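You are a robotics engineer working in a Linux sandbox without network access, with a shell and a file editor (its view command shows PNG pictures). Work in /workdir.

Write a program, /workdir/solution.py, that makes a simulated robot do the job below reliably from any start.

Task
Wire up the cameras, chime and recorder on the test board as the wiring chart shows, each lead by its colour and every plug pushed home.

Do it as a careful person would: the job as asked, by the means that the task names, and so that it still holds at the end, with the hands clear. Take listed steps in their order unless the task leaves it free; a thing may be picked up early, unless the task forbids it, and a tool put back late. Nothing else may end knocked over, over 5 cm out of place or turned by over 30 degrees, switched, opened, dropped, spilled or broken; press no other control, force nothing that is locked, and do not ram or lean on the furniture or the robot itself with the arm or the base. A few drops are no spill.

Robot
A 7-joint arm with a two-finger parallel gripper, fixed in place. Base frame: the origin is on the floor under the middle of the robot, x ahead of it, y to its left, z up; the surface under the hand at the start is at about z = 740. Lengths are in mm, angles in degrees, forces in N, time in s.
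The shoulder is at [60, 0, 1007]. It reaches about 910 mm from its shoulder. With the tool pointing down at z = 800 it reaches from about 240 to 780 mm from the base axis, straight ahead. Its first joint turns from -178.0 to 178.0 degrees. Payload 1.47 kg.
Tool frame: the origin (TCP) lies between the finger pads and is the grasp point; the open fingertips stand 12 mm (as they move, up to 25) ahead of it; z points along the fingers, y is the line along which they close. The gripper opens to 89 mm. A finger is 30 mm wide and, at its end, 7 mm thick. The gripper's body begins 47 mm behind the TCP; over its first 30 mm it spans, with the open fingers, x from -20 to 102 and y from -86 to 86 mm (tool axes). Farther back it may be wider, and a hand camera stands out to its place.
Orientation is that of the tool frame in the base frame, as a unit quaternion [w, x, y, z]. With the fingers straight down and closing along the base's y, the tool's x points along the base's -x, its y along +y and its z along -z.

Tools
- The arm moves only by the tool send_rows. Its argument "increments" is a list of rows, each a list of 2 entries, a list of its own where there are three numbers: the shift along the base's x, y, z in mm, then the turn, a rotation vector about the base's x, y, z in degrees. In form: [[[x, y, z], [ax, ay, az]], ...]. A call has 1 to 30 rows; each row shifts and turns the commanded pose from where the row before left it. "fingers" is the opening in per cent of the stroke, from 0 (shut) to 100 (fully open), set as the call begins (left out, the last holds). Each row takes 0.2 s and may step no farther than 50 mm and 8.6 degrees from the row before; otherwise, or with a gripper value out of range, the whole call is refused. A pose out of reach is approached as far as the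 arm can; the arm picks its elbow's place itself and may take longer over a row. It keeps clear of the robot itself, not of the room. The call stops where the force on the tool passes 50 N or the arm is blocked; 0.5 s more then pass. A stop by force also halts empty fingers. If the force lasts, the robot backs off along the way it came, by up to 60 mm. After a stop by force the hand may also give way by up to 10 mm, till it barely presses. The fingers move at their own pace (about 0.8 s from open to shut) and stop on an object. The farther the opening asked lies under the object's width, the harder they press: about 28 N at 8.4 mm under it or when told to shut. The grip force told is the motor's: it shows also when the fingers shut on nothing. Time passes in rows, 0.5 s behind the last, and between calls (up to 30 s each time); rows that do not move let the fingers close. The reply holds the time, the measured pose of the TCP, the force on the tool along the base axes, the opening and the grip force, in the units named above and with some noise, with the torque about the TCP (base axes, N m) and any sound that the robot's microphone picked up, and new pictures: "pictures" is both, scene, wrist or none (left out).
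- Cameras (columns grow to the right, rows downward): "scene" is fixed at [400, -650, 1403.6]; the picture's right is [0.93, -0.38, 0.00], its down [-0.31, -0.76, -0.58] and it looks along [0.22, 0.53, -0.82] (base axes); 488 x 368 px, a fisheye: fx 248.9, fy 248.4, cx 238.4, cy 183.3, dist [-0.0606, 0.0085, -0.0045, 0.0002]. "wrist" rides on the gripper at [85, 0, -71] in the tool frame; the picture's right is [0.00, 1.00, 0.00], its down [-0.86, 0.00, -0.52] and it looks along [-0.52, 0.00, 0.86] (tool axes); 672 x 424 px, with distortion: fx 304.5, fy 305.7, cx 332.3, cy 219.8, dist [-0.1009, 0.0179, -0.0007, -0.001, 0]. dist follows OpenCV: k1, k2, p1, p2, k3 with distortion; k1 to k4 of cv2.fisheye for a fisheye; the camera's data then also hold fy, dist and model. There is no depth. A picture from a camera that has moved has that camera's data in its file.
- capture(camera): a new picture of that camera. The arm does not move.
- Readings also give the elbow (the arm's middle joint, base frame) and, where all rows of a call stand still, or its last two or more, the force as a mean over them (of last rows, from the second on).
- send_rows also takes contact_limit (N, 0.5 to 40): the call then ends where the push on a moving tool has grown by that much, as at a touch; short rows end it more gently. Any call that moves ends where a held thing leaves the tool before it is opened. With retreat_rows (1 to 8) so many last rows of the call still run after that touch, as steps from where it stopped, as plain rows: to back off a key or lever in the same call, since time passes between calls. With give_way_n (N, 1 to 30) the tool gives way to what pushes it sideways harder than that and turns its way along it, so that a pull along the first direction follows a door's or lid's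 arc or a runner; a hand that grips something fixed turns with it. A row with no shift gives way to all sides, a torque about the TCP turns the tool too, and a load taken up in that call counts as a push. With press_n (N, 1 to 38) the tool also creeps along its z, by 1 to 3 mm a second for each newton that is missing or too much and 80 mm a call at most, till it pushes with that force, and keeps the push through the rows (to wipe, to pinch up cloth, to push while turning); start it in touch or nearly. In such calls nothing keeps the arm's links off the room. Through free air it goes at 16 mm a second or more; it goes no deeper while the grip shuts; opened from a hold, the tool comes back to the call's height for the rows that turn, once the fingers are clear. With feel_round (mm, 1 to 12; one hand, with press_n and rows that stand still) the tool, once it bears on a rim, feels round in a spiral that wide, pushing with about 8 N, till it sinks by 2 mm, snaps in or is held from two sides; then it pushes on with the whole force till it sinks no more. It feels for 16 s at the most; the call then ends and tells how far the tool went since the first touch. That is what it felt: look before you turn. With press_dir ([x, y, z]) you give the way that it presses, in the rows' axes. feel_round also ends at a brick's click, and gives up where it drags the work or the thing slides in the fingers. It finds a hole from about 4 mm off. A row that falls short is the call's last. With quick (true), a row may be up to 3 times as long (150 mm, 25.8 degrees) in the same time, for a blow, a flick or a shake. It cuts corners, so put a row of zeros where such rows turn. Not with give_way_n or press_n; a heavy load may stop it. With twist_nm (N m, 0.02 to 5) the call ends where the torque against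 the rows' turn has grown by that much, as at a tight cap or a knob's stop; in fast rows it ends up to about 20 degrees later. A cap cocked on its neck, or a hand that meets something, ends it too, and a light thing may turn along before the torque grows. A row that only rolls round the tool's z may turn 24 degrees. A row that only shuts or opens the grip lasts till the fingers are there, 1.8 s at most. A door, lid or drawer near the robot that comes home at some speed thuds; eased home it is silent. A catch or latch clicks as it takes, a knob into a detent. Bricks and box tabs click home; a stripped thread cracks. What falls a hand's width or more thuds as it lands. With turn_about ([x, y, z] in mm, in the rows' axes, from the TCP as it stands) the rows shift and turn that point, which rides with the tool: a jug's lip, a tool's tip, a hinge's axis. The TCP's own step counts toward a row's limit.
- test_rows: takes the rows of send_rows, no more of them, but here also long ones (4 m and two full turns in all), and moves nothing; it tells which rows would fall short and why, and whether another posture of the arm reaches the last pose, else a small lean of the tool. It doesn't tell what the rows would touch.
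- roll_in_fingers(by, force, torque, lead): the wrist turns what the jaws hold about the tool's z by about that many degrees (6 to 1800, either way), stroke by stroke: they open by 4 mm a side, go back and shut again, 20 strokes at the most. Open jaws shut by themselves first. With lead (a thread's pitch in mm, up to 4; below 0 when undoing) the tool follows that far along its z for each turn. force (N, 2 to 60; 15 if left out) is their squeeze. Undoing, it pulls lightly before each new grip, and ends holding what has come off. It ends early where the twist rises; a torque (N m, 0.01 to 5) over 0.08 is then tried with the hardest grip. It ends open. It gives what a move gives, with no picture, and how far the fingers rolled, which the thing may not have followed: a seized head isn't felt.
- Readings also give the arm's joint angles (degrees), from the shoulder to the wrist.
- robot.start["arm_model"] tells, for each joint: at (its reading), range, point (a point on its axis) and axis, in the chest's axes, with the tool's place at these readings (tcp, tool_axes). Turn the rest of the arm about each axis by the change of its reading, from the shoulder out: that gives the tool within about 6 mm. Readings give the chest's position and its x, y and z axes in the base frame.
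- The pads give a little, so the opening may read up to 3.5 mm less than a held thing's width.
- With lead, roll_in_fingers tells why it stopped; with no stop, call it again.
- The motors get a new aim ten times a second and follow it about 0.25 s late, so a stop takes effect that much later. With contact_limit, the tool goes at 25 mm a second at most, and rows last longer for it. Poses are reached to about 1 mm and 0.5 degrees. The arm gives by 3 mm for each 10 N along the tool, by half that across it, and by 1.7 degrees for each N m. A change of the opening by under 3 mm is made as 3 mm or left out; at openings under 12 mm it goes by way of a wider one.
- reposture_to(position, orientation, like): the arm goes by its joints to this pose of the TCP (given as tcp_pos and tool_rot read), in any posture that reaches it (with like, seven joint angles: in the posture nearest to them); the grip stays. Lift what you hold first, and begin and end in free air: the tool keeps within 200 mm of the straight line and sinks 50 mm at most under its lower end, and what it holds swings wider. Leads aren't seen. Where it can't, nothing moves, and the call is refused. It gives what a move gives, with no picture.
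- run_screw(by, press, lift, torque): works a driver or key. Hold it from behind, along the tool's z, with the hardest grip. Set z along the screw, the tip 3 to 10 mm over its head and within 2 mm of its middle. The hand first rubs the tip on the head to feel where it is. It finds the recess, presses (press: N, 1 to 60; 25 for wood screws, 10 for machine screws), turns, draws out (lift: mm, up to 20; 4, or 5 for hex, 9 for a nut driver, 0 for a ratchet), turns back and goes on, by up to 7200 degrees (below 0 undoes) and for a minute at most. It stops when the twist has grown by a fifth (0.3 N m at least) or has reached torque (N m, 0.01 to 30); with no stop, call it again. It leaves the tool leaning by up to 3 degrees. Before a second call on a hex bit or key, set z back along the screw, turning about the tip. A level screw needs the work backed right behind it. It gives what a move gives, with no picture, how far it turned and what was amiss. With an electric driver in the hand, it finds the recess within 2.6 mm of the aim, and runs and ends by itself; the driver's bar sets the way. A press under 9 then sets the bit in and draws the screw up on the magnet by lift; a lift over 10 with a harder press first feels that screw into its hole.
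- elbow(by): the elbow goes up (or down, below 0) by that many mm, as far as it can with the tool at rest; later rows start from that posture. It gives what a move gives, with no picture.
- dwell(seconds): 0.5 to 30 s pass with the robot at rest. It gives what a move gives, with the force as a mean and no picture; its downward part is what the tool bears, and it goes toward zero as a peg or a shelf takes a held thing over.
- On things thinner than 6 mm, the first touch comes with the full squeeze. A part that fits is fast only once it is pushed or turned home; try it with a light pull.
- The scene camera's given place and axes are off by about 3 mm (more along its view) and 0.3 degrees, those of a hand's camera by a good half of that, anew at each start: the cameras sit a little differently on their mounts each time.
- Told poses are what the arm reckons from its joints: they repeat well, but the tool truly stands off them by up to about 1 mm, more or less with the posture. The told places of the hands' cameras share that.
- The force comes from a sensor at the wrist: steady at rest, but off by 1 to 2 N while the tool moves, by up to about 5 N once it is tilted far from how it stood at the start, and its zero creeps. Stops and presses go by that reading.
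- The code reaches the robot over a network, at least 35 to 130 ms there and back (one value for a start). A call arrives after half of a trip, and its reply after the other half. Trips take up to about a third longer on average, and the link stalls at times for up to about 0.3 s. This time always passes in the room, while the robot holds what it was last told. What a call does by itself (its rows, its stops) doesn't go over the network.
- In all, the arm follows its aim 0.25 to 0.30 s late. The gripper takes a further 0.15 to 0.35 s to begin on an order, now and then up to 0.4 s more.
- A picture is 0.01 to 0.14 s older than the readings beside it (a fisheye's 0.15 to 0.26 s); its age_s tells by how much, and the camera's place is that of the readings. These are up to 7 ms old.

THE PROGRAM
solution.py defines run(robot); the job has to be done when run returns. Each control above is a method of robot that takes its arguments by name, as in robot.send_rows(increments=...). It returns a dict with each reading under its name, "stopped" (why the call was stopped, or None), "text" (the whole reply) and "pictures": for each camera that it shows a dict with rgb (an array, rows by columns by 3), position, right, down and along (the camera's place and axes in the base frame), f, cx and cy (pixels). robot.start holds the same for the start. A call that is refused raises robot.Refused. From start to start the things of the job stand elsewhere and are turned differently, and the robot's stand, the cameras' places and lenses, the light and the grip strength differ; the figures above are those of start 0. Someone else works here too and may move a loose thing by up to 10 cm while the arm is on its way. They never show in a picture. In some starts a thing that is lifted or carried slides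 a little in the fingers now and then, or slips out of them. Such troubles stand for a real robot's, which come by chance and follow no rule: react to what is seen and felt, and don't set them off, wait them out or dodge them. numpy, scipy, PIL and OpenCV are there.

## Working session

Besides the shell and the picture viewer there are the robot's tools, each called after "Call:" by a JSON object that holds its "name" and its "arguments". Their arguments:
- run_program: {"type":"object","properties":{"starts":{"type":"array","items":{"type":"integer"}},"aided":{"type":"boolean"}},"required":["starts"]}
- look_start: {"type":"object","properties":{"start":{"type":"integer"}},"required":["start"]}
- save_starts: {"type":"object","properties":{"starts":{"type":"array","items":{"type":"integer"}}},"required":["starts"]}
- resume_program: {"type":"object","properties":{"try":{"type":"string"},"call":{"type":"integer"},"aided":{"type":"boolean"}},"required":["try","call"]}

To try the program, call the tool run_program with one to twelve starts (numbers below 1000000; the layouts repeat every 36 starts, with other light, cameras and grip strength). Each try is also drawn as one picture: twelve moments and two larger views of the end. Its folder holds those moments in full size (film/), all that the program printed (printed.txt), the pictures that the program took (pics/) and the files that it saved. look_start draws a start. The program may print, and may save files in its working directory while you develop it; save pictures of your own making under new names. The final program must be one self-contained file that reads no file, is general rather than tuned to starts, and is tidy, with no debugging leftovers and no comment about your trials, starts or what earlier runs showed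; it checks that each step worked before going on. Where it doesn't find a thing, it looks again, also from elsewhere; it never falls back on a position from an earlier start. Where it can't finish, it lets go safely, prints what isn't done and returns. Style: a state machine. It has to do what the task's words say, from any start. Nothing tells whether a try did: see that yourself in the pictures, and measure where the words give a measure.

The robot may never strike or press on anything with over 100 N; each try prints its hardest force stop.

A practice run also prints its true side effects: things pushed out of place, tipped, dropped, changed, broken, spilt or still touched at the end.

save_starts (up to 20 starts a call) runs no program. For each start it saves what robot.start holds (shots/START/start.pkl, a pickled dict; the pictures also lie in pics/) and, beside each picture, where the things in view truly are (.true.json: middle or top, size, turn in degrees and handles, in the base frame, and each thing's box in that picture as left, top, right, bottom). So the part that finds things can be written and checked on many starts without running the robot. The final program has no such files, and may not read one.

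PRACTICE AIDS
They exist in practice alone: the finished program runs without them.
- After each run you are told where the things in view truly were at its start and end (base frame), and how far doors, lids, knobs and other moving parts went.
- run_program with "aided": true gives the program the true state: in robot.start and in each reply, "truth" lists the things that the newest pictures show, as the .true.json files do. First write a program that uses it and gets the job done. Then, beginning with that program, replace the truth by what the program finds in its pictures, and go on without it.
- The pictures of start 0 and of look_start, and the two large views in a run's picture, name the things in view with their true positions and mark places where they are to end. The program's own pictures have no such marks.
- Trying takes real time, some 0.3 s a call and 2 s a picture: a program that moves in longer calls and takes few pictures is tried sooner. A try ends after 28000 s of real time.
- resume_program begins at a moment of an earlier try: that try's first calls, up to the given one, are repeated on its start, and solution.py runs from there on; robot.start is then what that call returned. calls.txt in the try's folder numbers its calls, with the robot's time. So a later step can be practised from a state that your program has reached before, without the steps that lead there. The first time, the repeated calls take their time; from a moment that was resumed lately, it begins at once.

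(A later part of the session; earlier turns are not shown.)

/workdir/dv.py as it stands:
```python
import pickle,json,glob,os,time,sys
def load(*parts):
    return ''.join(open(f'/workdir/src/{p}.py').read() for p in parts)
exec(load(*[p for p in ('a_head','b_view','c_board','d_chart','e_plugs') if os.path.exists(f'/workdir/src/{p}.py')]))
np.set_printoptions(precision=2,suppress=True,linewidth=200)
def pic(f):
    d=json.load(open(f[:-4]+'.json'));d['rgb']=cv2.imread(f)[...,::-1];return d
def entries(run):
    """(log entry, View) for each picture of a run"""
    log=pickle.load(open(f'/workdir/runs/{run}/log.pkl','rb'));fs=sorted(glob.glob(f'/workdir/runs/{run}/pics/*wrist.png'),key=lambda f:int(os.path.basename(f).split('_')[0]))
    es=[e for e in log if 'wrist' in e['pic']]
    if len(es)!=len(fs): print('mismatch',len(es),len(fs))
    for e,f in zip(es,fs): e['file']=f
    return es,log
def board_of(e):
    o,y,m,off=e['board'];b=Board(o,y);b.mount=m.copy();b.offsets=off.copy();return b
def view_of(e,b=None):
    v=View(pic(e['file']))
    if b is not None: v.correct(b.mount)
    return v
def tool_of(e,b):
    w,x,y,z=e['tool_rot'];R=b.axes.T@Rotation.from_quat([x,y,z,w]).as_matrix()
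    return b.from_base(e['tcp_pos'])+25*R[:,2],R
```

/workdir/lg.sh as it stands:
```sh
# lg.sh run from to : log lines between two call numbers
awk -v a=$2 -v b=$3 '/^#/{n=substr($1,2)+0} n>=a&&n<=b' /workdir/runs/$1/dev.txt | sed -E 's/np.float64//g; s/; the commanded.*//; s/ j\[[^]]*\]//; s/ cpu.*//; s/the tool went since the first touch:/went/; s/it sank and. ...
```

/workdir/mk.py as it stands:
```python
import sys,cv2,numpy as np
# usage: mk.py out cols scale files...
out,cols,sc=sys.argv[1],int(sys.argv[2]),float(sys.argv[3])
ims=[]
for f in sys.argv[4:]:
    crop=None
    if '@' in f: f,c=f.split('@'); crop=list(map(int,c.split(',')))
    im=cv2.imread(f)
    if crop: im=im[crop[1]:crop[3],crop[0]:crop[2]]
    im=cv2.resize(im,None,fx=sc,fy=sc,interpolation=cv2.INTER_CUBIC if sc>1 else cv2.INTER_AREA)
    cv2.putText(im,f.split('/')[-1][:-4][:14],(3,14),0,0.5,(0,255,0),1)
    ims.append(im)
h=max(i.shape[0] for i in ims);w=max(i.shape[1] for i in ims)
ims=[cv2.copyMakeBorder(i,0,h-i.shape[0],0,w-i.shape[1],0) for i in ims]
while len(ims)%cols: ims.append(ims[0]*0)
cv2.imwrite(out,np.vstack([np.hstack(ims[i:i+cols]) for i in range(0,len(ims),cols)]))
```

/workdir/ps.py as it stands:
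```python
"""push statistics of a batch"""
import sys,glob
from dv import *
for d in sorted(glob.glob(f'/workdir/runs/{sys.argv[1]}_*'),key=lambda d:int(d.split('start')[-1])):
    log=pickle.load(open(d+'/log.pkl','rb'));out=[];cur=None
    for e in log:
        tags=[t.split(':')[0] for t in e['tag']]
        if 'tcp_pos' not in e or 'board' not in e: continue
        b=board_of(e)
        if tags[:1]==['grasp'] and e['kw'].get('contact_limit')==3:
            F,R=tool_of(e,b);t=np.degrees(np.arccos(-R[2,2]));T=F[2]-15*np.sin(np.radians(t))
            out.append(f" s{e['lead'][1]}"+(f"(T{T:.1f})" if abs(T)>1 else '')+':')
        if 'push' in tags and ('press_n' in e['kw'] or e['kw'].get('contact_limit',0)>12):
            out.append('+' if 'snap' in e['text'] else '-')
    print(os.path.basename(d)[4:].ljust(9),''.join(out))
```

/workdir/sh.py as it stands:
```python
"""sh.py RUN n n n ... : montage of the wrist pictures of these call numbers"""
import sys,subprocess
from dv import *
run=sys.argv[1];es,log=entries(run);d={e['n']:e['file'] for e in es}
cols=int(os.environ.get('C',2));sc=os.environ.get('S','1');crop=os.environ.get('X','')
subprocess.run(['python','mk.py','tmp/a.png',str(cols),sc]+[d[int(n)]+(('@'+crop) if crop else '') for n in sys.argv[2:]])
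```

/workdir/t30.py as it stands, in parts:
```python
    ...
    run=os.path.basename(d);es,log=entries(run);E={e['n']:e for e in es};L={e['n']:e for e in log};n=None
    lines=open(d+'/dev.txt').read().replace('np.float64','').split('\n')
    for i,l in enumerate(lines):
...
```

Call:
{"name": "run_program", "arguments": {"starts": [0,2,4,22,3,10,16,32,35,25,24,17], "aided": true}}

```text
start 0: the program ran to its end; ended at 529 s after 227 calls; force stops 0; side effects: none; picture: runs/021_start0/film.png
truly, at the start (base frame, mm): black lead middle [208.0, 534.0, 750.0]; white lead middle [152.0, 478.0, 750.0]; red lead middle [357.0, 330.0, 750.0]; red usb plug middle [290.0, 425.0, 752.0], turned 45.0 degrees; red round plug middle [262.0, 396.0, 753.0], turned 45.0 degrees; blue lead middle [563.0, 183.0, 751.0]; blue network plug middle [494.0, 279.0, 754.0], turned 45.0 degrees; blue network plug middle [466.0, 251.0, 754.0], turned 45.0 degrees; yellow lead middle [506.0, 126.0, 751.0]; yellow network plug middle [437.0, 222.0, 754.0], turned 45.0 degrees; yellow network plug middle [409.0, 194.0, 754.0], turned 45.0 degrees; test board middle [387.0, 406.0, 799.0], turned -45.0 degrees; light switch rocker middle [378.0, 802.0, 1193.0], turned to 7.0 degrees (shut -7.0, open 7.0)
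truly, at the end (base frame, mm): black lead middle [272.0, 534.0, 768.0]; black usb plug middle [383.0, 497.0, 786.0], turned -47.0 degrees; black small usb plug middle [212.0, 668.0, 786.0], turned -45.0 degrees; white lead middle [246.0, 478.0, 766.0]; white usb plug middle [357.0, 523.0, 786.0], turned -45.0 degrees; white small usb plug middle [286.0, 594.0, 786.0], turned -45.0 degrees; red lead middle [414.0, 358.0, 766.0]; red usb plug middle [410.0, 471.0, 786.0], turned -43.0 degrees; red round plug middle [467.0, 414.0, 786.0], turned -45.0 degrees; blue lead middle [579.0, 251.0, 765.0]; blue network plug middle [503.0, 382.0, 786.0], turned -44.0 degrees; blue network plug middle [661.0, 224.0, 786.0], turned -45.0 degrees; yellow lead middle [547.0, 235.0, 767.0]; yellow network plug middle [534.0, 351.0, 786.0], turned -45.0 degrees; yellow network plug middle [598.0, 287.0, 786.0], turned -45.0 degrees; test board middle [396.0, 414.0, 799.0], turned -45.0 degrees
truly, parts that move: light switch rocker turns from -7 (shut) to 7 (open) degrees: 7 at the start, 7 to 7 on the way, 7 at the end
wired 10 {'find_board': 1, 'hover': 14, 'grasp': 10, 'lay_down': 0, 'reseat': 0, 'resight': 0, 'recover': 0}

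start 2: the program ran to its end; ended at 537 s after 228 calls; force stops 0; side effects: none; picture: runs/021_start2/film.png
truly, at the start (base frame, mm): black lead middle [278.0, 612.0, 750.0]; black usb plug middle [214.0, 708.0, 752.0], turned 43.0 degrees; black small usb plug middle [185.0, 681.0, 752.0], turned 43.0 degrees; white lead middle [219.0, 557.0, 750.0]; white usb plug middle [155.0, 654.0, 752.0], turned 43.0 degrees; white small usb plug middle [126.0, 626.0, 752.0], turned 43.0 degrees; red lead middle [420.0, 402.0, 750.0]; red usb plug middle [356.0, 499.0, 752.0], turned 43.0 degrees; red round plug middle [327.0, 472.0, 753.0], turned 43.0 degrees; blue lead middle [620.0, 248.0, 751.0]; blue network plug middle [554.0, 347.0, 754.0], turned 43.0 degrees; blue network plug middle [525.0, 319.0, 754.0], turned 43.0 degrees; yellow lead middle [561.0, 193.0, 751.0]; yellow network plug middle [496.0, 292.0, 754.0], turned 43.0 degrees; yellow network plug middle [467.0, 264.0, 754.0], turned 43.0 degrees
truly, at the end (base frame, mm): black lead middle [343.0, 605.0, 768.0]; black usb plug middle [454.0, 569.0, 786.0], turned -45.0 degrees; black small usb plug middle [282.0, 739.0, 786.0], turned -45.0 degrees; white lead middle [317.0, 549.0, 766.0]; white usb plug middle [427.0, 594.0, 786.0], turned -45.0 degrees; white small usb plug middle [357.0, 665.0, 786.0], turned -45.0 degrees; red lead middle [485.0, 430.0, 767.0]; red usb plug middle [480.0, 542.0, 786.0], turned -45.0 degrees; red round plug middle [537.0, 485.0, 786.0], turned -46.0 degrees; blue lead middle [650.0, 324.0, 765.0]; blue network plug middle [573.0, 453.0, 786.0], turned -45.0 degrees; blue network plug middle [732.0, 295.0, 786.0], turned -45.0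 degrees; yellow lead middle [616.0, 306.0, 766.0]; yellow network plug middle [604.0, 422.0, 786.0], turned -45.0 degrees; yellow network plug middle [668.0, 358.0, 786.0], turned -45.0 degrees; test board middle [467.0, 485.0, 799.0], turned -45.0 degrees
wired 10 {'find_board': 1, 'hover': 15, 'grasp': 10, 'lay_down': 0, 'reseat': 0, 'resight': 0, 'recover': 0}

start 4: the program ran to its end; ended at 529 s after 227 calls; force stops 0; side effects: none; picture: runs/021_start4/film.png
truly, at the start (base frame, mm): black lead middle [366.0, 490.0, 750.0]; black usb plug middle [299.0, 585.0, 752.0], turned 45.0 degrees; black small usb plug middle [271.0, 557.0, 752.0], turned 45.0 degrees; white lead middle [309.0, 434.0, 750.0]; white usb plug middle [243.0, 529.0, 752.0], turned 45.0 degrees; white small usb plug middle [214.0, 500.0, 752.0], turned 45.0 degrees; red lead middle [514.0, 285.0, 750.0]; red usb plug middle [447.0, 380.0, 752.0], turned 45.0 degrees; red round plug middle [419.0, 352.0, 753.0], turned 45.0 degrees; blue lead middle [719.0, 137.0, 751.0]; blue network plug middle [650.0, 233.0, 754.0], turned 45.0 degrees; blue network plug middle [622.0, 205.0, 754.0], turned 45.0 degrees; yellow lead middle [662.0, 80.0, 751.0]; yellow network plug middle [594.0, 177.0, 754.0], turned 45.0 degrees; yellow network plug middle [565.0, 149.0, 754.0], turned 45.0 degrees; test board middle [545.0, 360.0, 799.0], turned -45.0 degrees
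truly, at the end (base frame, mm): black lead middle [449.0, 502.0, 768.0]; black usb plug middle [557.0, 465.0, 786.0], turned -45.0 degrees; black small usb plug middle [386.0, 636.0, 786.0], turned -45.0 degrees; white lead middle [420.0, 445.0, 766.0]; white usb plug middle [530.0, 491.0, 786.0], turned -45.0 degrees; white small usb plug middle [460.0, 562.0, 786.0], turned -45.0 degrees; red lead middle [588.0, 326.0, 767.0]; red usb plug middle [583.0, 439.0, 786.0], turned -45.0 degrees; red round plug middle [640.0, 381.0, 786.0], turned -45.0 degrees; blue lead middle [754.0, 220.0, 765.0]; blue network plug middle [677.0, 350.0, 786.0], turned -45.0 degrees; blue network plug middle [835.0, 192.0, 786.0], turned -46.0 degrees; yellow lead middle [720.0, 203.0, 766.0]; yellow network plug middle [707.0, 318.0, 786.0], turned -45.0 degrees; yellow network plug middle [771.0, 255.0, 786.0], turned -45.0 degrees; test board middle [570.0, 382.0, 799.0], turned -45.0 degrees
truly, parts that move: light switch rocker turns from -7 (shut) to 7 (open) degrees: 7 at the start, 7 to 7 on the way, 7 at the end
wired 10 {'find_board': 1, 'hover': 15, 'grasp': 10, 'lay_down': 0, 'reseat': 0, 'resight': 0, 'recover': 0}

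start 22: the program ran to its end; ended at 524 s after 226 calls; force stops 0; side effects: none; picture: runs/021_start22/film.png
truly, at the start (base frame, mm): black lead middle [300.0, 587.0, 750.0]; black usb plug middle [235.0, 683.0, 752.0], turned 44.0 degrees; black small usb plug middle [206.0, 655.0, 752.0], turned 44.0 degrees; white lead middle [243.0, 531.0, 750.0]; white usb plug middle [177.0, 627.0, 752.0], turned 44.0 degrees; white small usb plug middle [149.0, 599.0, 752.0], turned 44.0 degrees; red lead middle [446.0, 380.0, 750.0]; red usb plug middle [381.0, 476.0, 752.0], turned 44.0 degrees; red round plug middle [352.0, 448.0, 753.0], turned 44.0 degrees; blue lead middle [649.0, 229.0, 751.0]; blue network plug middle [582.0, 327.0, 754.0], turned 44.0 degrees; blue network plug middle [553.0, 299.0, 754.0], turned 44.0 degrees; yellow lead middle [591.0, 173.0, 751.0]; yellow network plug middle [524.0, 271.0, 754.0], turned 44.0 degrees; yellow network plug middle [496.0, 243.0, 754.0], turned 44.0 degrees
truly, at the end (base frame, mm): black lead middle [364.0, 582.0, 768.0]; black usb plug middle [476.0, 546.0, 786.0], turned -46.0 degrees; black small usb plug middle [305.0, 717.0, 786.0], turned -45.0 degrees; white lead middle [339.0, 526.0, 766.0]; white usb plug middle [449.0, 571.0, 786.0], turned -45.0 degrees; white small usb plug middle [379.0, 643.0, 786.0], turned -45.0 degrees; red lead middle [507.0, 407.0, 766.0]; red usb plug middle [503.0, 519.0, 786.0], turned -43.0 degrees; red round plug middle [559.0, 462.0, 786.0], turned -45.0 degrees; blue lead middle [673.0, 300.0, 765.0]; blue network plug middle [595.0, 430.0, 786.0], turned -44.0 degrees; blue network plug middle [754.0, 272.0, 786.0], turned -45.0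 degrees; yellow lead middle [639.0, 283.0, 767.0]; yellow network plug middle [627.0, 399.0, 786.0], turned -45.0 degrees; yellow network plug middle [690.0, 335.0, 786.0], turned -45.0 degrees; test board middle [489.0, 463.0, 799.0], turned -45.0 degrees
wired 10 {'find_board': 1, 'hover': 14, 'grasp': 10, 'lay_down': 0, 'reseat': 0, 'resight': 0, 'recover': 0}

start 3: the program ran to its end; ended at 539 s after 230 calls; force stops 0; side effects: none; picture: runs/021_start3/film.png
truly, at the start (base frame, mm): black lead middle [316.0, 507.0, 750.0]; white lead middle [260.0, 451.0, 750.0]; white usb plug middle [193.0, 546.0, 752.0], turned 45.0 degrees; red lead middle [464.0, 301.0, 750.0]; red usb plug middle [398.0, 397.0, 752.0], turned 45.0 degrees; red round plug middle [369.0, 369.0, 753.0], turned 45.0 degrees; blue lead middle [668.0, 152.0, 751.0]; blue network plug middle [600.0, 249.0, 754.0], turned 45.0 degrees; blue network plug middle [572.0, 221.0, 754.0], turned 45.0 degrees; yellow lead middle [611.0, 96.0, 751.0]; yellow network plug middle [543.0, 193.0, 754.0], turned 45.0 degrees; yellow network plug middle [515.0, 165.0, 754.0], turned 45.0 degrees
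truly, at the end (base frame, mm): black lead middle [378.0, 500.0, 768.0]; black usb plug middle [488.0, 464.0, 786.0], turned -45.0 degrees; black small usb plug middle [316.0, 635.0, 786.0], turned -44.0 degrees; white lead middle [351.0, 444.0, 766.0]; white usb plug middle [461.0, 490.0, 786.0], turned -45.0 degrees; white small usb plug middle [390.0, 561.0, 786.0], turned -45.0 degrees; red lead middle [520.0, 324.0, 766.0]; red usb plug middle [514.0, 437.0, 786.0], turned -42.0 degrees; red round plug middle [571.0, 381.0, 786.0], turned -46.0 degrees; blue lead middle [685.0, 219.0, 764.0]; blue network plug middle [607.0, 348.0, 786.0], turned -45.0 degrees; blue network plug middle [765.0, 190.0, 786.0], turned -46.0 degrees; yellow lead middle [651.0, 202.0, 766.0]; yellow network plug middle [638.0, 317.0, 786.0], turned -45.0 degrees; yellow network plug middle [702.0, 254.0, 786.0], turned -45.0 degrees; test board middle [501.0, 381.0, 799.0], turned -45.0 degrees
wired 10 {'find_board': 1, 'hover': 14, 'grasp': 10, 'lay_down': 0, 'reseat': 0, 'resight': 0, 'recover': 0}

start 10: the program ran to its end; ended at 558 s after 218 calls; force stops 0; side effects: none; picture: runs/021_start10/film.png
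truly, at the start (base frame, mm): black lead middle [288.0, 510.0, 750.0]; black usb plug middle [222.0, 606.0, 752.0], turned 44.0 degrees; black small usb plug middle [194.0, 578.0, 752.0], turned 44.0 degrees; white lead middle [231.0, 454.0, 750.0]; white usb plug middle [165.0, 550.0, 752.0], turned 44.0 degrees; red lead middle [434.0, 302.0, 750.0]; red usb plug middle [368.0, 399.0, 752.0], turned 44.0 degrees; red round plug middle [339.0, 371.0, 753.0], turned 44.0 degrees; blue lead middle [636.0, 152.0, 751.0]; blue network plug middle [569.0, 249.0, 754.0], turned 44.0 degrees; blue network plug middle [540.0, 221.0, 754.0], turned 44.0 degrees; yellow lead middle [579.0, 96.0, 751.0]; yellow network plug middle [512.0, 194.0, 754.0], turned 44.0 degrees; yellow network plug middle [483.0, 166.0, 754.0], turned 44.0 degrees
truly, at the end (base frame, mm): black lead middle [366.0, 515.0, 768.0]; black usb plug middle [473.0, 478.0, 786.0], turned -45.0 degrees; black small usb plug middle [302.0, 649.0, 786.0], turned -45.0 degrees; white lead middle [337.0, 458.0, 766.0]; white usb plug middle [447.0, 504.0, 786.0], turned -45.0 degrees; white small usb plug middle [377.0, 575.0, 786.0], turned -45.0 degrees; red lead middle [505.0, 338.0, 767.0]; red usb plug middle [500.0, 451.0, 786.0], turned -43.0 degrees; red round plug middle [557.0, 394.0, 786.0], turned -45.0 degrees; blue lead middle [671.0, 233.0, 765.0]; blue network plug middle [593.0, 362.0, 786.0], turned -45.0 degrees; blue network plug middle [752.0, 204.0, 786.0], turned -45.0 degrees; yellow lead middle [562.0, 205.0, 758.0]; yellow network plug middle [534.0, 235.0, 754.0], turned 60.0 degrees; yellow network plug middle [624.0, 331.0, 786.0], turned -45.0 degrees; test board middle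 [487.0, 395.0, 799.0], turned -45.0 degrees
truly, parts that move: light switch rocker turns from -7 (shut) to 7 (open) degrees: 7 at the start, 7 to 7 on the way, 7 at the end
wired 9 {'find_board': 1, 'hover': 19, 'grasp': 9, 'lay_down': 0, 'reseat': 0, 'resight': 0, 'recover': 0}

start 16: the program ran to its end; ended at 537 s after 236 calls; force stops 0; side effects: none; picture: runs/021_start16/film.png
truly, at the start (base frame, mm): black lead middle [262.0, 618.0, 750.0]; white lead middle [203.0, 563.0, 750.0]; red lead middle [404.0, 408.0, 750.0]; red usb plug middle [340.0, 506.0, 752.0], turned 43.0 degrees; red round plug middle [311.0, 478.0, 753.0], turned 43.0 degrees; blue lead middle [603.0, 254.0, 751.0]; blue network plug middle [538.0, 353.0, 754.0], turned 43.0 degrees; blue network plug middle [509.0, 325.0, 754.0], turned 43.0 degrees; yellow lead middle [545.0, 199.0, 751.0]; yellow network plug middle [480.0, 298.0, 754.0], turned 43.0 degrees; yellow network plug middle [451.0, 271.0, 754.0], turned 43.0 degrees; test board middle [436.0, 483.0, 799.0], turned -47.0 degrees
truly, at the end (base frame, mm): black lead middle [332.0, 616.0, 768.0]; black usb plug middle [442.0, 580.0, 786.0], turned -45.0 degrees; black small usb plug middle [271.0, 750.0, 786.0], turned -44.0 degrees; white lead middle [306.0, 560.0, 766.0]; white usb plug middle [416.0, 606.0, 786.0], turned -45.0 degrees; white small usb plug middle [346.0, 676.0, 786.0], turned -45.0 degrees; red lead middle [474.0, 441.0, 767.0]; red usb plug middle [469.0, 554.0, 786.0], turned -45.0 degrees; red round plug middle [525.0, 496.0, 786.0], turned -46.0 degrees; blue lead middle [639.0, 335.0, 765.0]; blue network plug middle [562.0, 464.0, 786.0], turned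 -45.0 degrees; blue network plug middle [720.0, 306.0, 786.0], turned -45.0 degrees; yellow lead middle [605.0, 317.0, 766.0]; yellow network plug middle [593.0, 433.0, 786.0], turned -45.0 degrees; yellow network plug middle [657.0, 370.0, 786.0], turned -45.0 degrees; test board middle [456.0, 497.0, 799.0], turned -45.0 degrees
truly, parts that move: light switch rocker turns from -7 (shut) to 7 (open) degrees: 7 at the start, 7 to 7 on the way, 7 at the end
wired 10 {'find_board': 1, 'hover': 14, 'grasp': 10, 'lay_down': 0, 'reseat': 0, 'resight': 0, 'recover': 0}

start 32: the program ran to its end; ended at 517 s after 224 calls; force stops 0; side effects: none; picture: runs/021_start32/film.png
truly, at the start (base frame, mm): black lead middle [197.0, 625.0, 750.0]; white lead middle [139.0, 570.0, 750.0]; red lead middle [341.0, 417.0, 750.0]; red usb plug middle [276.0, 513.0, 752.0], turned 44.0 degrees; red round plug middle [247.0, 486.0, 753.0], turned 44.0 degrees; blue lead middle [542.0, 265.0, 751.0]; blue network plug middle [476.0, 363.0, 754.0], turned 44.0 degrees; blue network plug middle [447.0, 335.0, 754.0], turned 44.0 degrees; yellow lead middle [485.0, 210.0, 751.0]; yellow network plug middle [418.0, 308.0, 754.0], turned 44.0 degrees; yellow network plug middle [389.0, 280.0, 754.0], turned 44.0 degrees; test board middle [373.0, 492.0, 799.0], turned -46.0 degrees
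truly, at the end (base frame, mm): black lead middle [259.0, 617.0, 768.0]; black usb plug middle [370.0, 582.0, 786.0], turned -45.0 degrees; black small usb plug middle [199.0, 752.0, 786.0], turned -44.0 degrees; white lead middle [233.0, 562.0, 765.0]; white usb plug middle [343.0, 608.0, 785.0], turned -45.0 degrees; white small usb plug middle [273.0, 678.0, 786.0], turned -45.0 degrees; red lead middle [401.0, 443.0, 767.0]; red usb plug middle [396.0, 555.0, 786.0], turned -45.0 degrees; red round plug middle [453.0, 498.0, 786.0], turned -45.0 degrees; blue lead middle [566.0, 336.0, 765.0]; blue network plug middle [489.0, 466.0, 786.0], turned -44.0 degrees; blue network plug middle [648.0, 308.0, 786.0], turned -45.0 degrees; yellow lead middle [533.0, 319.0, 766.0]; yellow network plug middle [521.0, 435.0, 786.0], turned -45.0 degrees; yellow network plug middle [584.0, 372.0, 786.0], turned -45.0 degrees; test board middle [383.0, 498.0, 799.0], turned -45.0 degrees
wired 10 {'find_board': 1, 'hover': 14, 'grasp': 10, 'lay_down': 0, 'reseat': 0, 'resight': 0, 'recover': 0}

start 35: the program ran to its end; ended at 510 s after 220 calls; force stops 0; side effects: none; picture: runs/021_start35/film.png
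truly, at the start (base frame, mm): black lead middle [148.0, 505.0, 750.0]; black usb plug middle [80.0, 599.0, 752.0], turned 46.0 degrees; black small usb plug middle [52.0, 571.0, 752.0], turned 46.0 degrees; white lead middle [92.0, 448.0, 750.0]; white usb plug middle [24.0, 542.0, 752.0], turned 46.0 degrees; white small usb plug middle [-4.0, 513.0, 752.0], turned 46.0 degrees; red lead middle [299.0, 302.0, 750.0]; red usb plug middle [231.0, 396.0, 752.0], turned 46.0 degrees; red round plug middle [203.0, 368.0, 753.0], turned 46.0 degrees; blue lead middle [506.0, 157.0, 751.0]; blue network plug middle [436.0, 253.0, 754.0], turned 46.0 degrees; blue network plug middle [408.0, 224.0, 754.0], turned 46.0 degrees; yellow lead middle [450.0, 100.0, 751.0]; yellow network plug middle [380.0, 196.0, 754.0], turned 46.0 degrees; yellow network plug middle [352.0, 167.0, 754.0], turned 46.0 degrees; test board middle [329.0, 378.0, 799.0], turned -44.0 degrees
truly, at the end (base frame, mm): black lead middle [218.0, 515.0, 768.0]; black usb plug middle [331.0, 479.0, 786.0], turned -45.0 degrees; black small usb plug middle [160.0, 650.0, 786.0], turned -45.0 degrees; white lead middle [194.0, 460.0, 766.0]; white usb plug middle [305.0, 505.0, 786.0], turned -45.0 degrees; white small usb plug middle [234.0, 576.0, 786.0], turned -45.0 degrees; red lead middle [362.0, 341.0, 767.0]; red usb plug middle [357.0, 453.0, 786.0], turned -45.0 degrees; red round plug middle [414.0, 396.0, 786.0], turned -45.0 degrees; blue lead middle [527.0, 234.0, 765.0]; blue network plug middle [450.0, 364.0, 786.0], turned -45.0 degrees; blue network plug middle [609.0, 205.0, 786.0], turned -45.0 degrees; yellow lead middle [493.0, 217.0, 766.0]; yellow network plug middle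 [482.0, 333.0, 786.0], turned -45.0 degrees; yellow network plug middle [545.0, 269.0, 786.0], turned -45.0 degrees; test board middle [344.0, 396.0, 799.0], turned -45.0 degrees
wired 10 {'find_board': 1, 'hover': 14, 'grasp': 10, 'lay_down': 0, 'reseat': 0, 'resight': 0, 'recover': 0}

start 25: the program ran to its end; ended at 526 s after 219 calls; force stops 0; side effects: none; picture: runs/021_start25/film.png
truly, at the start (base frame, mm): black lead middle [223.0, 523.0, 750.0]; black usb plug middle [154.0, 617.0, 752.0], turned 46.0 degrees; black small usb plug middle [127.0, 588.0, 752.0], turned 46.0 degrees; white lead middle [167.0, 466.0, 750.0]; white usb plug middle [99.0, 560.0, 752.0], turned 46.0 degrees; white small usb plug middle [71.0, 531.0, 752.0], turned 46.0 degrees; red lead middle [374.0, 320.0, 750.0]; red usb plug middle [306.0, 414.0, 752.0], turned 46.0 degrees; red round plug middle [278.0, 386.0, 753.0], turned 46.0 degrees; blue lead middle [581.0, 175.0, 751.0]; blue network plug middle [511.0, 271.0, 754.0], turned 46.0 degrees; blue network plug middle [483.0, 242.0, 754.0], turned 46.0 degrees; yellow lead middle [525.0, 118.0, 751.0]; yellow network plug middle [456.0, 214.0, 754.0], turned 46.0 degrees; yellow network plug middle [428.0, 185.0, 754.0], turned 46.0 degrees; test board middle [404.0, 396.0, 799.0], turned -44.0 degrees
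truly, at the end (base frame, mm): black lead middle [283.0, 522.0, 768.0]; black usb plug middle [394.0, 486.0, 786.0], turned -46.0 degrees; black small usb plug middle [223.0, 657.0, 786.0], turned -45.0 degrees; white lead middle [258.0, 467.0, 766.0]; white usb plug middle [368.0, 513.0, 786.0], turned -45.0 degrees; white small usb plug middle [297.0, 583.0, 786.0], turned -45.0 degrees; red lead middle [427.0, 348.0, 767.0]; red usb plug middle [421.0, 460.0, 786.0], turned -44.0 degrees; red round plug middle [478.0, 403.0, 786.0], turned -45.0 degrees; blue lead middle [592.0, 242.0, 764.0]; blue network plug middle [514.0, 371.0, 786.0], turned -45.0 degrees; blue network plug middle [672.0, 213.0, 786.0], turned -45.0 degrees; yellow lead middle [558.0, 224.0, 766.0]; yellow network plug middle [545.0, 340.0, 786.0], turned -45.0 degrees; yellow network plug middle [609.0, 276.0, 786.0], turned -45.0 degrees; test board middle [407.0, 403.0, 799.0], turned -45.0 degrees
wired 10 {'find_board': 1, 'hover': 16, 'grasp': 10, 'lay_down': 0, 'reseat': 0, 'resight': 0, 'recover': 0}

start 24: the program ran to its end; ended at 513 s after 215 calls; force stops 0; side effects: none; picture: runs/021_start24/film.png
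truly, at the start (base frame, mm): black lead middle [246.0, 436.0, 750.0]; black usb plug middle [180.0, 532.0, 752.0], turned 44.0 degrees; white lead middle [189.0, 380.0, 750.0]; white usb plug middle [123.0, 476.0, 752.0], turned 44.0 degrees; red lead middle [392.0, 229.0, 750.0]; red usb plug middle [326.0, 325.0, 752.0], turned 44.0 degrees; blue lead middle [594.0, 78.0, 751.0]; blue network plug middle [527.0, 176.0, 754.0], turned 44.0 degrees; blue network plug middle [499.0, 148.0, 754.0], turned 44.0 degrees; yellow lead middle [537.0, 23.0, 751.0]; yellow network plug middle [470.0, 120.0, 754.0], turned 44.0 degrees; yellow network plug middle [441.0, 92.0, 754.0], turned 44.0 degrees
truly, at the end (base frame, mm): black lead middle [308.0, 428.0, 768.0]; black usb plug middle [418.0, 392.0, 786.0], turned -45.0 degrees; black small usb plug middle [247.0, 563.0, 786.0], turned -45.0 degrees; white lead middle [281.0, 372.0, 767.0]; white usb plug middle [392.0, 418.0, 786.0], turned -45.0 degrees; white small usb plug middle [321.0, 489.0, 786.0], turned -45.0 degrees; red lead middle [449.0, 254.0, 767.0]; red usb plug middle [444.0, 366.0, 786.0], turned -45.0 degrees; red round plug middle [501.0, 309.0, 786.0], turned -45.0 degrees; blue lead middle [615.0, 147.0, 765.0]; blue network plug middle [538.0, 277.0, 786.0], turned -45.0 degrees; blue network plug middle [696.0, 118.0, 786.0], turned -45.0 degrees; yellow lead middle [581.0, 130.0, 766.0]; yellow network plug middle [569.0, 246.0, 786.0], turned -45.0 degrees; yellow network plug middle [632.0, 182.0, 786.0], turned -45.0 degrees; test board middle [431.0, 309.0, 799.0], turned -45.0 degrees
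truly, parts that move: light switch rocker turns from -7 (shut) to 7 (open) degrees: 7 at the start, 7 to 7 on the way, 7 at the end
wired 10 {'find_board': 1, 'hover': 14, 'grasp': 10, 'lay_down': 0, 'reseat': 0, 'resight': 0, 'recover': 0}

start 17: the program ran to its end; ended at 521 s after 218 calls; force stops 0; side effects: none; picture: runs/021_start17/film.png
truly, at the start (base frame, mm): black lead middle [325.0, 535.0, 750.0]; black usb plug middle [259.0, 631.0, 752.0], turned 45.0 degrees; black small usb plug middle [231.0, 603.0, 752.0], turned 45.0 degrees; white lead middle [268.0, 479.0, 750.0]; white usb plug middle [202.0, 575.0, 752.0], turned 45.0 degrees; white small usb plug middle [174.0, 547.0, 752.0], turned 45.0 degrees; red lead middle [472.0, 329.0, 750.0]; red usb plug middle [406.0, 425.0, 752.0], turned 45.0 degrees; red round plug middle [378.0, 397.0, 753.0], turned 45.0 degrees; blue lead middle [676.0, 179.0, 751.0]; blue network plug middle [608.0, 277.0, 754.0], turned 45.0 degrees; blue network plug middle [579.0, 249.0, 754.0], turned 45.0 degrees; yellow lead middle [618.0, 123.0, 751.0]; yellow network plug middle [551.0, 221.0, 754.0], turned 45.0 degrees; yellow network plug middle [522.0, 193.0, 754.0], turned 45.0 degrees
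truly, at the end (base frame, mm): black lead middle [403.0, 543.0, 768.0]; black usb plug middle [515.0, 507.0, 786.0], turned -45.0 degrees; black small usb plug middle [344.0, 678.0, 786.0], turned -45.0 degrees; white lead middle [379.0, 487.0, 766.0]; white usb plug middle [489.0, 533.0, 786.0], turned -45.0 degrees; white small usb plug middle [418.0, 604.0, 786.0], turned -45.0 degrees; red lead middle [546.0, 369.0, 767.0]; red usb plug middle [541.0, 481.0, 786.0], turned -45.0 degrees; red round plug middle [598.0, 424.0, 786.0], turned -46.0 degrees; blue lead middle [711.0, 262.0, 765.0]; blue network plug middle [634.0, 391.0, 786.0], turned -44.0 degrees; blue network plug middle [793.0, 233.0, 786.0], turned -45.0 degrees; yellow lead middle [678.0, 245.0, 766.0]; yellow network plug middle [665.0, 360.0, 786.0], turned -45.0 degrees; yellow network plug middle [729.0, 297.0, 786.0], turned -45.0 degrees; test board middle [528.0, 424.0, 799.0], turned -45.0 degrees
wired 10 {'find_board': 1, 'hover': 14, 'grasp': 10, 'lay_down': 0, 'reseat': 0, 'resight': 0, 'recover': 0}
```

```bash
cd /workdir && grep -n '^==' runs/021_start10/dev.txt | tail -32 | sed -E 's/np.float64//g' | cut -c1-170; grep -c . runs/021_start10/dev.txt; python ps.py 021
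```

```text
190:== insert -> CHECK blue s6 gap=0.3 plug=('network', [167.7, -78.1], (180.6), (0.92)) tilt=3 cpu0.1
193:== check -> SEARCH blue s6 gap=-1.2 plug=('network', [167.7, -78.1], (180.6), (0.92)) tilt=3 cpu0.4
194:== search -> HOVER blue s6 gap=-1.2 plug=('network', [167.5, -119.4], (182.2), (0.9)) tilt=3 cpu0.0
196:== hover -> SEARCH blue s6 gap=-1.2 plug=('network', [167.5, -119.4], (182.2), (0.9)) tilt=3 cpu1.4
197:== search -> HOVER blue s6 gap=-1.2 plug=('network', [147.3, -122.9], (153.2), (0.87)) tilt=3 cpu0.0
199:== hover -> GRASP blue s9 gap=-1.2 plug=('network', [147.8, -122.7], (152.7), (0.91)) tilt=3 cpu0.9
205:== grasp -> INSERT blue s9 gap=-1.2 plug=('network', [147.8, -122.7], (152.7), (0.91)) tilt=12 cpu0.0
214:== insert -> CHECK blue s9 gap=-1.2 plug=('network', [147.8, -122.7], (152.7), (0.91)) tilt=12 cpu0.1
217:== check -> SEARCH blue s9 gap=-0.3 plug=('network', [147.8, -122.7], (152.7), (0.91)) tilt=12 cpu0.4
218:== search -> HOVER yellow s9 gap=-0.3 plug=('network', [167.6, -157.8], (180.0), (0.87)) tilt=12 cpu0.0
220:== hover -> SEARCH yellow s9 gap=-0.3 plug=('network', [167.6, -157.8], (180.0), (0.87)) tilt=12 cpu0.9
221:== search -> HOVER yellow s9 gap=-0.3 plug=('network', [167.9, -199.9], (182.4), (0.75)) tilt=12 cpu0.0
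223:== hover -> GRASP yellow s7 gap=-0.3 plug=('network', [167.7, -198.9], (180.4), (0.78)) tilt=12 cpu0.8
229:== grasp -> INSERT yellow s7 gap=-0.3 plug=('network', [167.7, -198.9], (180.4), (0.78)) tilt=3 cpu0.0
237:== insert -> CHECK yellow s7 gap=-0.3 plug=('network', [167.7, -198.9], (180.4), (0.78)) tilt=3 cpu0.1
240:== check -> SEARCH yellow s7 gap=-0.3 plug=('network', [167.7, -198.9], (180.4), (0.78)) tilt=3 cpu0.4
241:== search -> HOVER yellow s7 gap=-0.3 plug=('network', [168.0, -157.5], (178.6), (0.82)) tilt=3 cpu0.0
243:== hover -> SEARCH yellow s7 gap=-0.3 plug=('network', [168.0, -157.5], (178.6), (0.82)) tilt=3 cpu1.3
244:== search -> HOVER yellow s7 gap=-0.3 plug=('network', [155.0, -138.5], (194.4), (0.76)) tilt=3 cpu0.0
246:== hover -> SEARCH yellow s7 gap=-0.3 plug=('network', [155.0, -138.5], (194.4), (0.76)) tilt=3 cpu1.3
253:== search -> SEARCH yellow s7 gap=-0.3 plug=('network', [155.0, -138.5], (194.4), (0.76)) tilt=3 cpu7.3
254:== search -> HOVER yellow s7 gap=-0.3 plug=('network', [150.9, -140.3], (196.2), (0.72)) tilt=3 cpu0.0
256:== hover -> SEARCH yellow s7 gap=-0.3 plug=('network', [150.9, -140.3], (196.2), (0.72)) tilt=3 cpu1.4
263:== search -> SEARCH yellow s7 gap=-0.3 plug=('network', [150.9, -140.3], (196.2), (0.72)) tilt=3 cpu8.3
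264:== search -> HOVER yellow s7 gap=-0.3 plug=('network', [153.4, -139.4], (195.3), (0.8)) tilt=3 cpu0.0
266:== hover -> SEARCH yellow s7 gap=-0.3 plug=('network', [153.4, -139.4], (195.3), (0.8)) tilt=3 cpu1.6
273:== search -> SEARCH yellow s7 gap=-0.3 plug=('network', [153.4, -139.4], (195.3), (0.8)) tilt=3 cpu6.9
274:== search -> HOVER yellow s7 gap=-0.3 plug=('network', [154.7, -139.3], (195.7), (0.75)) tilt=3 cpu0.0
276:== hover -> SEARCH yellow s7 gap=-0.3 plug=('network', [154.7, -139.3], (195.7), (0.75)) tilt=3 cpu1.3
277:== search -> INSPECT yellow s7 gap=-0.3 plug=('network', [154.7, -139.3], (195.7), (0.75)) tilt=3 cpu0.0
282:== inspect -> FINISH yellow s7 gap=-0.3 plug=('network', [154.7, -139.3], (195.7), (0.75)) tilt=3 cpu3.0
285:== finish -> DONE yellow s7 gap=-0.3 plug=('network', [154.7, -139.3], (195.7), (0.75)) tilt=3 cpu0.0
286
start0     s3:-+-- s0:--+-- s4:--+-- s5:-+-- s2:-+-- s1:--+-- s6:----------+-- s9:--+-- s7:--+-- s8:-+--
start2     s3:--+-- s0:--+-- s4:--+-- s5:--+-- s2:-+-- s1:--+-- s6:--+-- s9:--+-- s7:--+-- s8:-+--
start3     s3:----+-- s0:--+-- s4:-+-- s5:--+-- s2:----+-- s1:-+-- s6:--+-- s9:----+-- s7:--+-- s8:--+--
start4     s3:--+-- s0:--+-- s4:--+-- s5:-+-- s2:-+-- s1:--+-- s6:--+-- s9:--+-- s7:-+-- s8:--+--
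start10    s3:--+-- s0:--+-- s4:-+-- s5:-+-- s2:-+-- s1:--+-- s6:--+-- s9:--+-- s7:-+--
start16    s3:----+-- s0:--+-- s4:--+-- s5:-+-- s2:--+-- s1:----+-- s6:--+-- s9:-+-- s7:--+-- s8:-+--
start17    s3:-+-- s0:--+-- s4:--+-- s5:--+-- s2:--+-- s1:--+-- s6:-+-- s9:--+-- s7:-+-- s8:--+--
start22    s3:--+-- s0:----+-- s4:---+-- s5:-+-- s2:-+-- s1:--+-- s6:-+-- s9:--+-- s7:-+-- s8:-+--
start24    s3:-+-- s0:--+-- s4:-+-- s5:-+-- s2:--+-- s1:-+-- s6:-+-- s9:--+-- s7:-+-- s8:--+--
start25    s3:-+-- s0:--+-- s4:-+-- s5:--+-- s2:--+-- s1:-+-- s6:--+-- s9:--+-- s7:--+-- s8:-+--
start32    s3:--+-- s0:--+-- s4:-+-- s5:-+-- s2:---+-- s1:--+-- s6:-+-- s9:-+-- s7:-+-- s8:--+--
start35    s3:-+-- s0:--+-- s4:--+-- s5:--+-- s2:--+-- s1:--+-- s6:-+-- s9:--+-- s7:--+-- s8:-+--
```

```bash
cd /workdir && sh lg.sh 021_start10 174 186; python sh.py 021_start10 175 177 182 192 2>&1 | tail -3; grep -n PIC runs/021_start10/dev.txt | tail -45 | cut -c1-110 | head -24
```

```text
#174 t417 hover:787 F[230.4, -198.8, 60.5] A[180.0, 12.0, -0.1] w27.2 f[-1, 0, 0] PIC
== hover -> GRASP yellow s7 gap=-0.3 plug=('network', [167.7, -198.9], (180.4), (0.78)) tilt=12
#176 t419 grasp:837 F[173.0, -198.3, 60.6] A[180.4, 2.9, -0.1] w27.2 f[0, 0, 0]
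#177 t422 grasp:838 F[172.6, -197.7, 15.9] A[180.4, 3.0, -0.1] w27.2 f[0, 0, 0]
#178 t424 grasp:839 F[173.1, -197.7, 0.9] A[180.4, 3.0, -0.1] w27.2 f[0, 0, 1] row 10: LIM
#179 t426 grasp:851 F[173.1, -198.0, 1.1] A[180.4, 3.0, -0.1] w13.9 f[0, 0, 1]
#180 t427 grasp:853 F[172.1, -198.4, 46.8] A[180.4, 3.0, -0.1] w13.9 f[0, 0, 0]
== grasp -> INSERT yellow s7 gap=-0.3 plug=('network', [167.7, -198.9], (180.4), (0.78)) tilt=3
#181 t430 insert:912 F[143.4, -99.6, 42.1] A[89.8, 3.2, 0.0] w13.9 f[0, -1, 0]
#182 t434 insert:914 F[143.5, -33.1, 32.2] A[89.8, 3.2, 0.0] w13.9 f[0, 0, 0]
#183 t436 press:553 F[143.2, -22.4, 33.1] A[90.0, 2.8, 0.1] w13.9 f[-1, -8, 3]
#184 t437 press:553 F[143.3, -17.1, 33.2] A[90.0, 2.7, 0.1] w13.9 f[-1, -9, 3] heard: snap
#185 t439 press:553 F[143.2, -17.1, 33.1] A[89.9, 2.9, 0.2] w13.9 f[1, -4, -2]
#186 t440 press:553 F[143.2, -17.0, 33.0] A[89.9, 3.1, 0.2] w13.9 f[0, -3, -2]
    subprocess.run(['python','mk.py','tmp/a.png',str(cols),sc]+[d[int(n)]+(('@'+crop) if crop else '') for n in sys.argv[2:]])
                                                                ~^^^^^^^^
KeyError: 175
87:#71 t207 hover:787 F[-17.4, -117.9, 59.6] A[179.6, 12.0, -0.3] w27.2 f[0, 0, 0] j[113, -22, 49, -79] PIC
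104:#86 t235 check:937 F[-28.9, -84.9, 75.0] A[89.8, 11.8, -0.2] w27.2 f[0, 0, 0] j[119, -19, 33, 14] PIC
107:#87 t239 hover:787 F[-17.6, -157.2, 59.4] A[179.7, 11.9, 0.0] w27.2 f[0, 0, 0] j[123, -15, 44, -84] PIC
124:#102 t266 check:937 F[51.1, -85.5, 75.1] A[89.7, 11.9, -0.0] w27.5 f[0, 0, 0] j[118, -15, 32, 2] PIC
127:#103 t270 hover:787 F[-267.9, -162.5, 59.5] A[180.1, 11.7, -0.3] w27.5 f[0, 0, 0] j[116, -21, 41, -53] PIC
144:#118 t299 check:937 F[-103.7, -85.0, 76.3] A[90.0, 12.0, -0.0] w27.2 f[0, 0, 0] j[118, -17, 33, 22] PIC
147:#119 t303 hover:787 F[237.1, -177.1, 59.6] A[179.7, 12.2, -0.0] w27.2 f[0, 0, 0] j[104, -9, 56, -116] PIC
150:#120 t308 hover:787 F[-268.9, -201.3, 60.1] A[179.7, 12.1, -0.1] w27.2 f[0, 0, 0] j[125, -9, 36, -59] PIC
153:#121 t311 hover:787 F[-234.0, -213.8, 60.0] A[166.5, 12.1, -0.0] w27.2 f[-1, 0, 0] j[133, -2, 31, -54] PIC
171:#137 t341 check:937 F[-202.3, -83.8, 77.1] A[89.8, 12.4, 0.2] w27.2 f[0, 0, 0] j[112, -19, 36, 33] PIC
174:#138 t345 hover:787 F[231.8, -77.6, 61.1] A[178.9, 12.2, 0.1] w27.2 f[-1, 0, 0] j[79, -13, 66, -108] PIC
192:#154 t376 check:937 F[99.0, -84.8, 76.3] A[90.1, 12.1, -0.1] w27.9 f[0, 0, 0] j[117, -6, 32, -9] PIC
195:#155 t379 hover:787 F[230.2, -119.8, 60.4] A[180.1, 12.7, 0.0] w27.9 f[0, 0, 0] j[91, -11, 61, -112] PIC
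198:#156 t382 hover:787 F[203.4, -151.4, 60.7] A[153.2, 12.3, 0.0] w27.9 f[0, 0, 0] j[110, -2, 47, -91] PIC
216:#172 t411 check:937 F[321.3, -84.2, 76.2] A[90.0, 12.0, -0.0] w27.2 f[-1, -1, 0] j[92, -1, 44, -33] PIC
219:#173 t415 hover:787 F[230.2, -156.2, 60.7] A[180.1, 12.0, -0.2] w27.2 f[0, 0, 0] j[101, -9, 57, -115] PIC
222:#174 t417 hover:787 F[230.4, -198.8, 60.5] A[180.0, 12.0, -0.1] w27.2 f[-1, 0, 0] j[110, -6, 54, -119] PIC
239:#189 t445 check:937 F[142.7, -85.3, 74.9] A[90.2, 12.1, -0.4] w27.9 f[0, 0, 0] j[114, -6, 33, -14] PIC
242:#190 t448 hover:787 F[231.6, -158.6, 61.0] A[178.9, 12.0, -0.1] w27.9 f[0, 0, 0] j[102, -10, 57, -113] PIC
245:#191 t451 hover:787 F[217.8, -138.0, 60.3] A[179.9, 12.0, -0.1] w27.9 f[0, 0, 0] j[98, -11, 58, -111] PIC
247:#192 t458 sweep:758 F[281.9, -124.7, 171.1] A[0.1, 11.9, 0.1] w27.9 f[0, 0, 0] j[95, -14, 59, 70] PIC
248:#193 t460 sweep:758 F[166.9, -124.5, 170.6] A[0.1, 12.0, 0.1] w27.9 f[0, 0, 0] j[105, -15, 59, 82] PIC
249:#194 t463 sweep:758 F[36.9, -124.8, 171.3] A[0.1, 12.0, 0.1] w27.9 f[0, 0, 0] j[109, -16, 62, 97] PIC
250:#195 t470 sweep:758 F[-7.1, -125.1, 170.7] A[180.0, 12.0, 0.2] w27.9 f[0, 0, 0] j[107, 9, 63, -100] PIC
```

```bash
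cd /workdir && python sh.py 021_start10 173 174 190 191 2>&1 | tail -3
```

```text
(no output)
```

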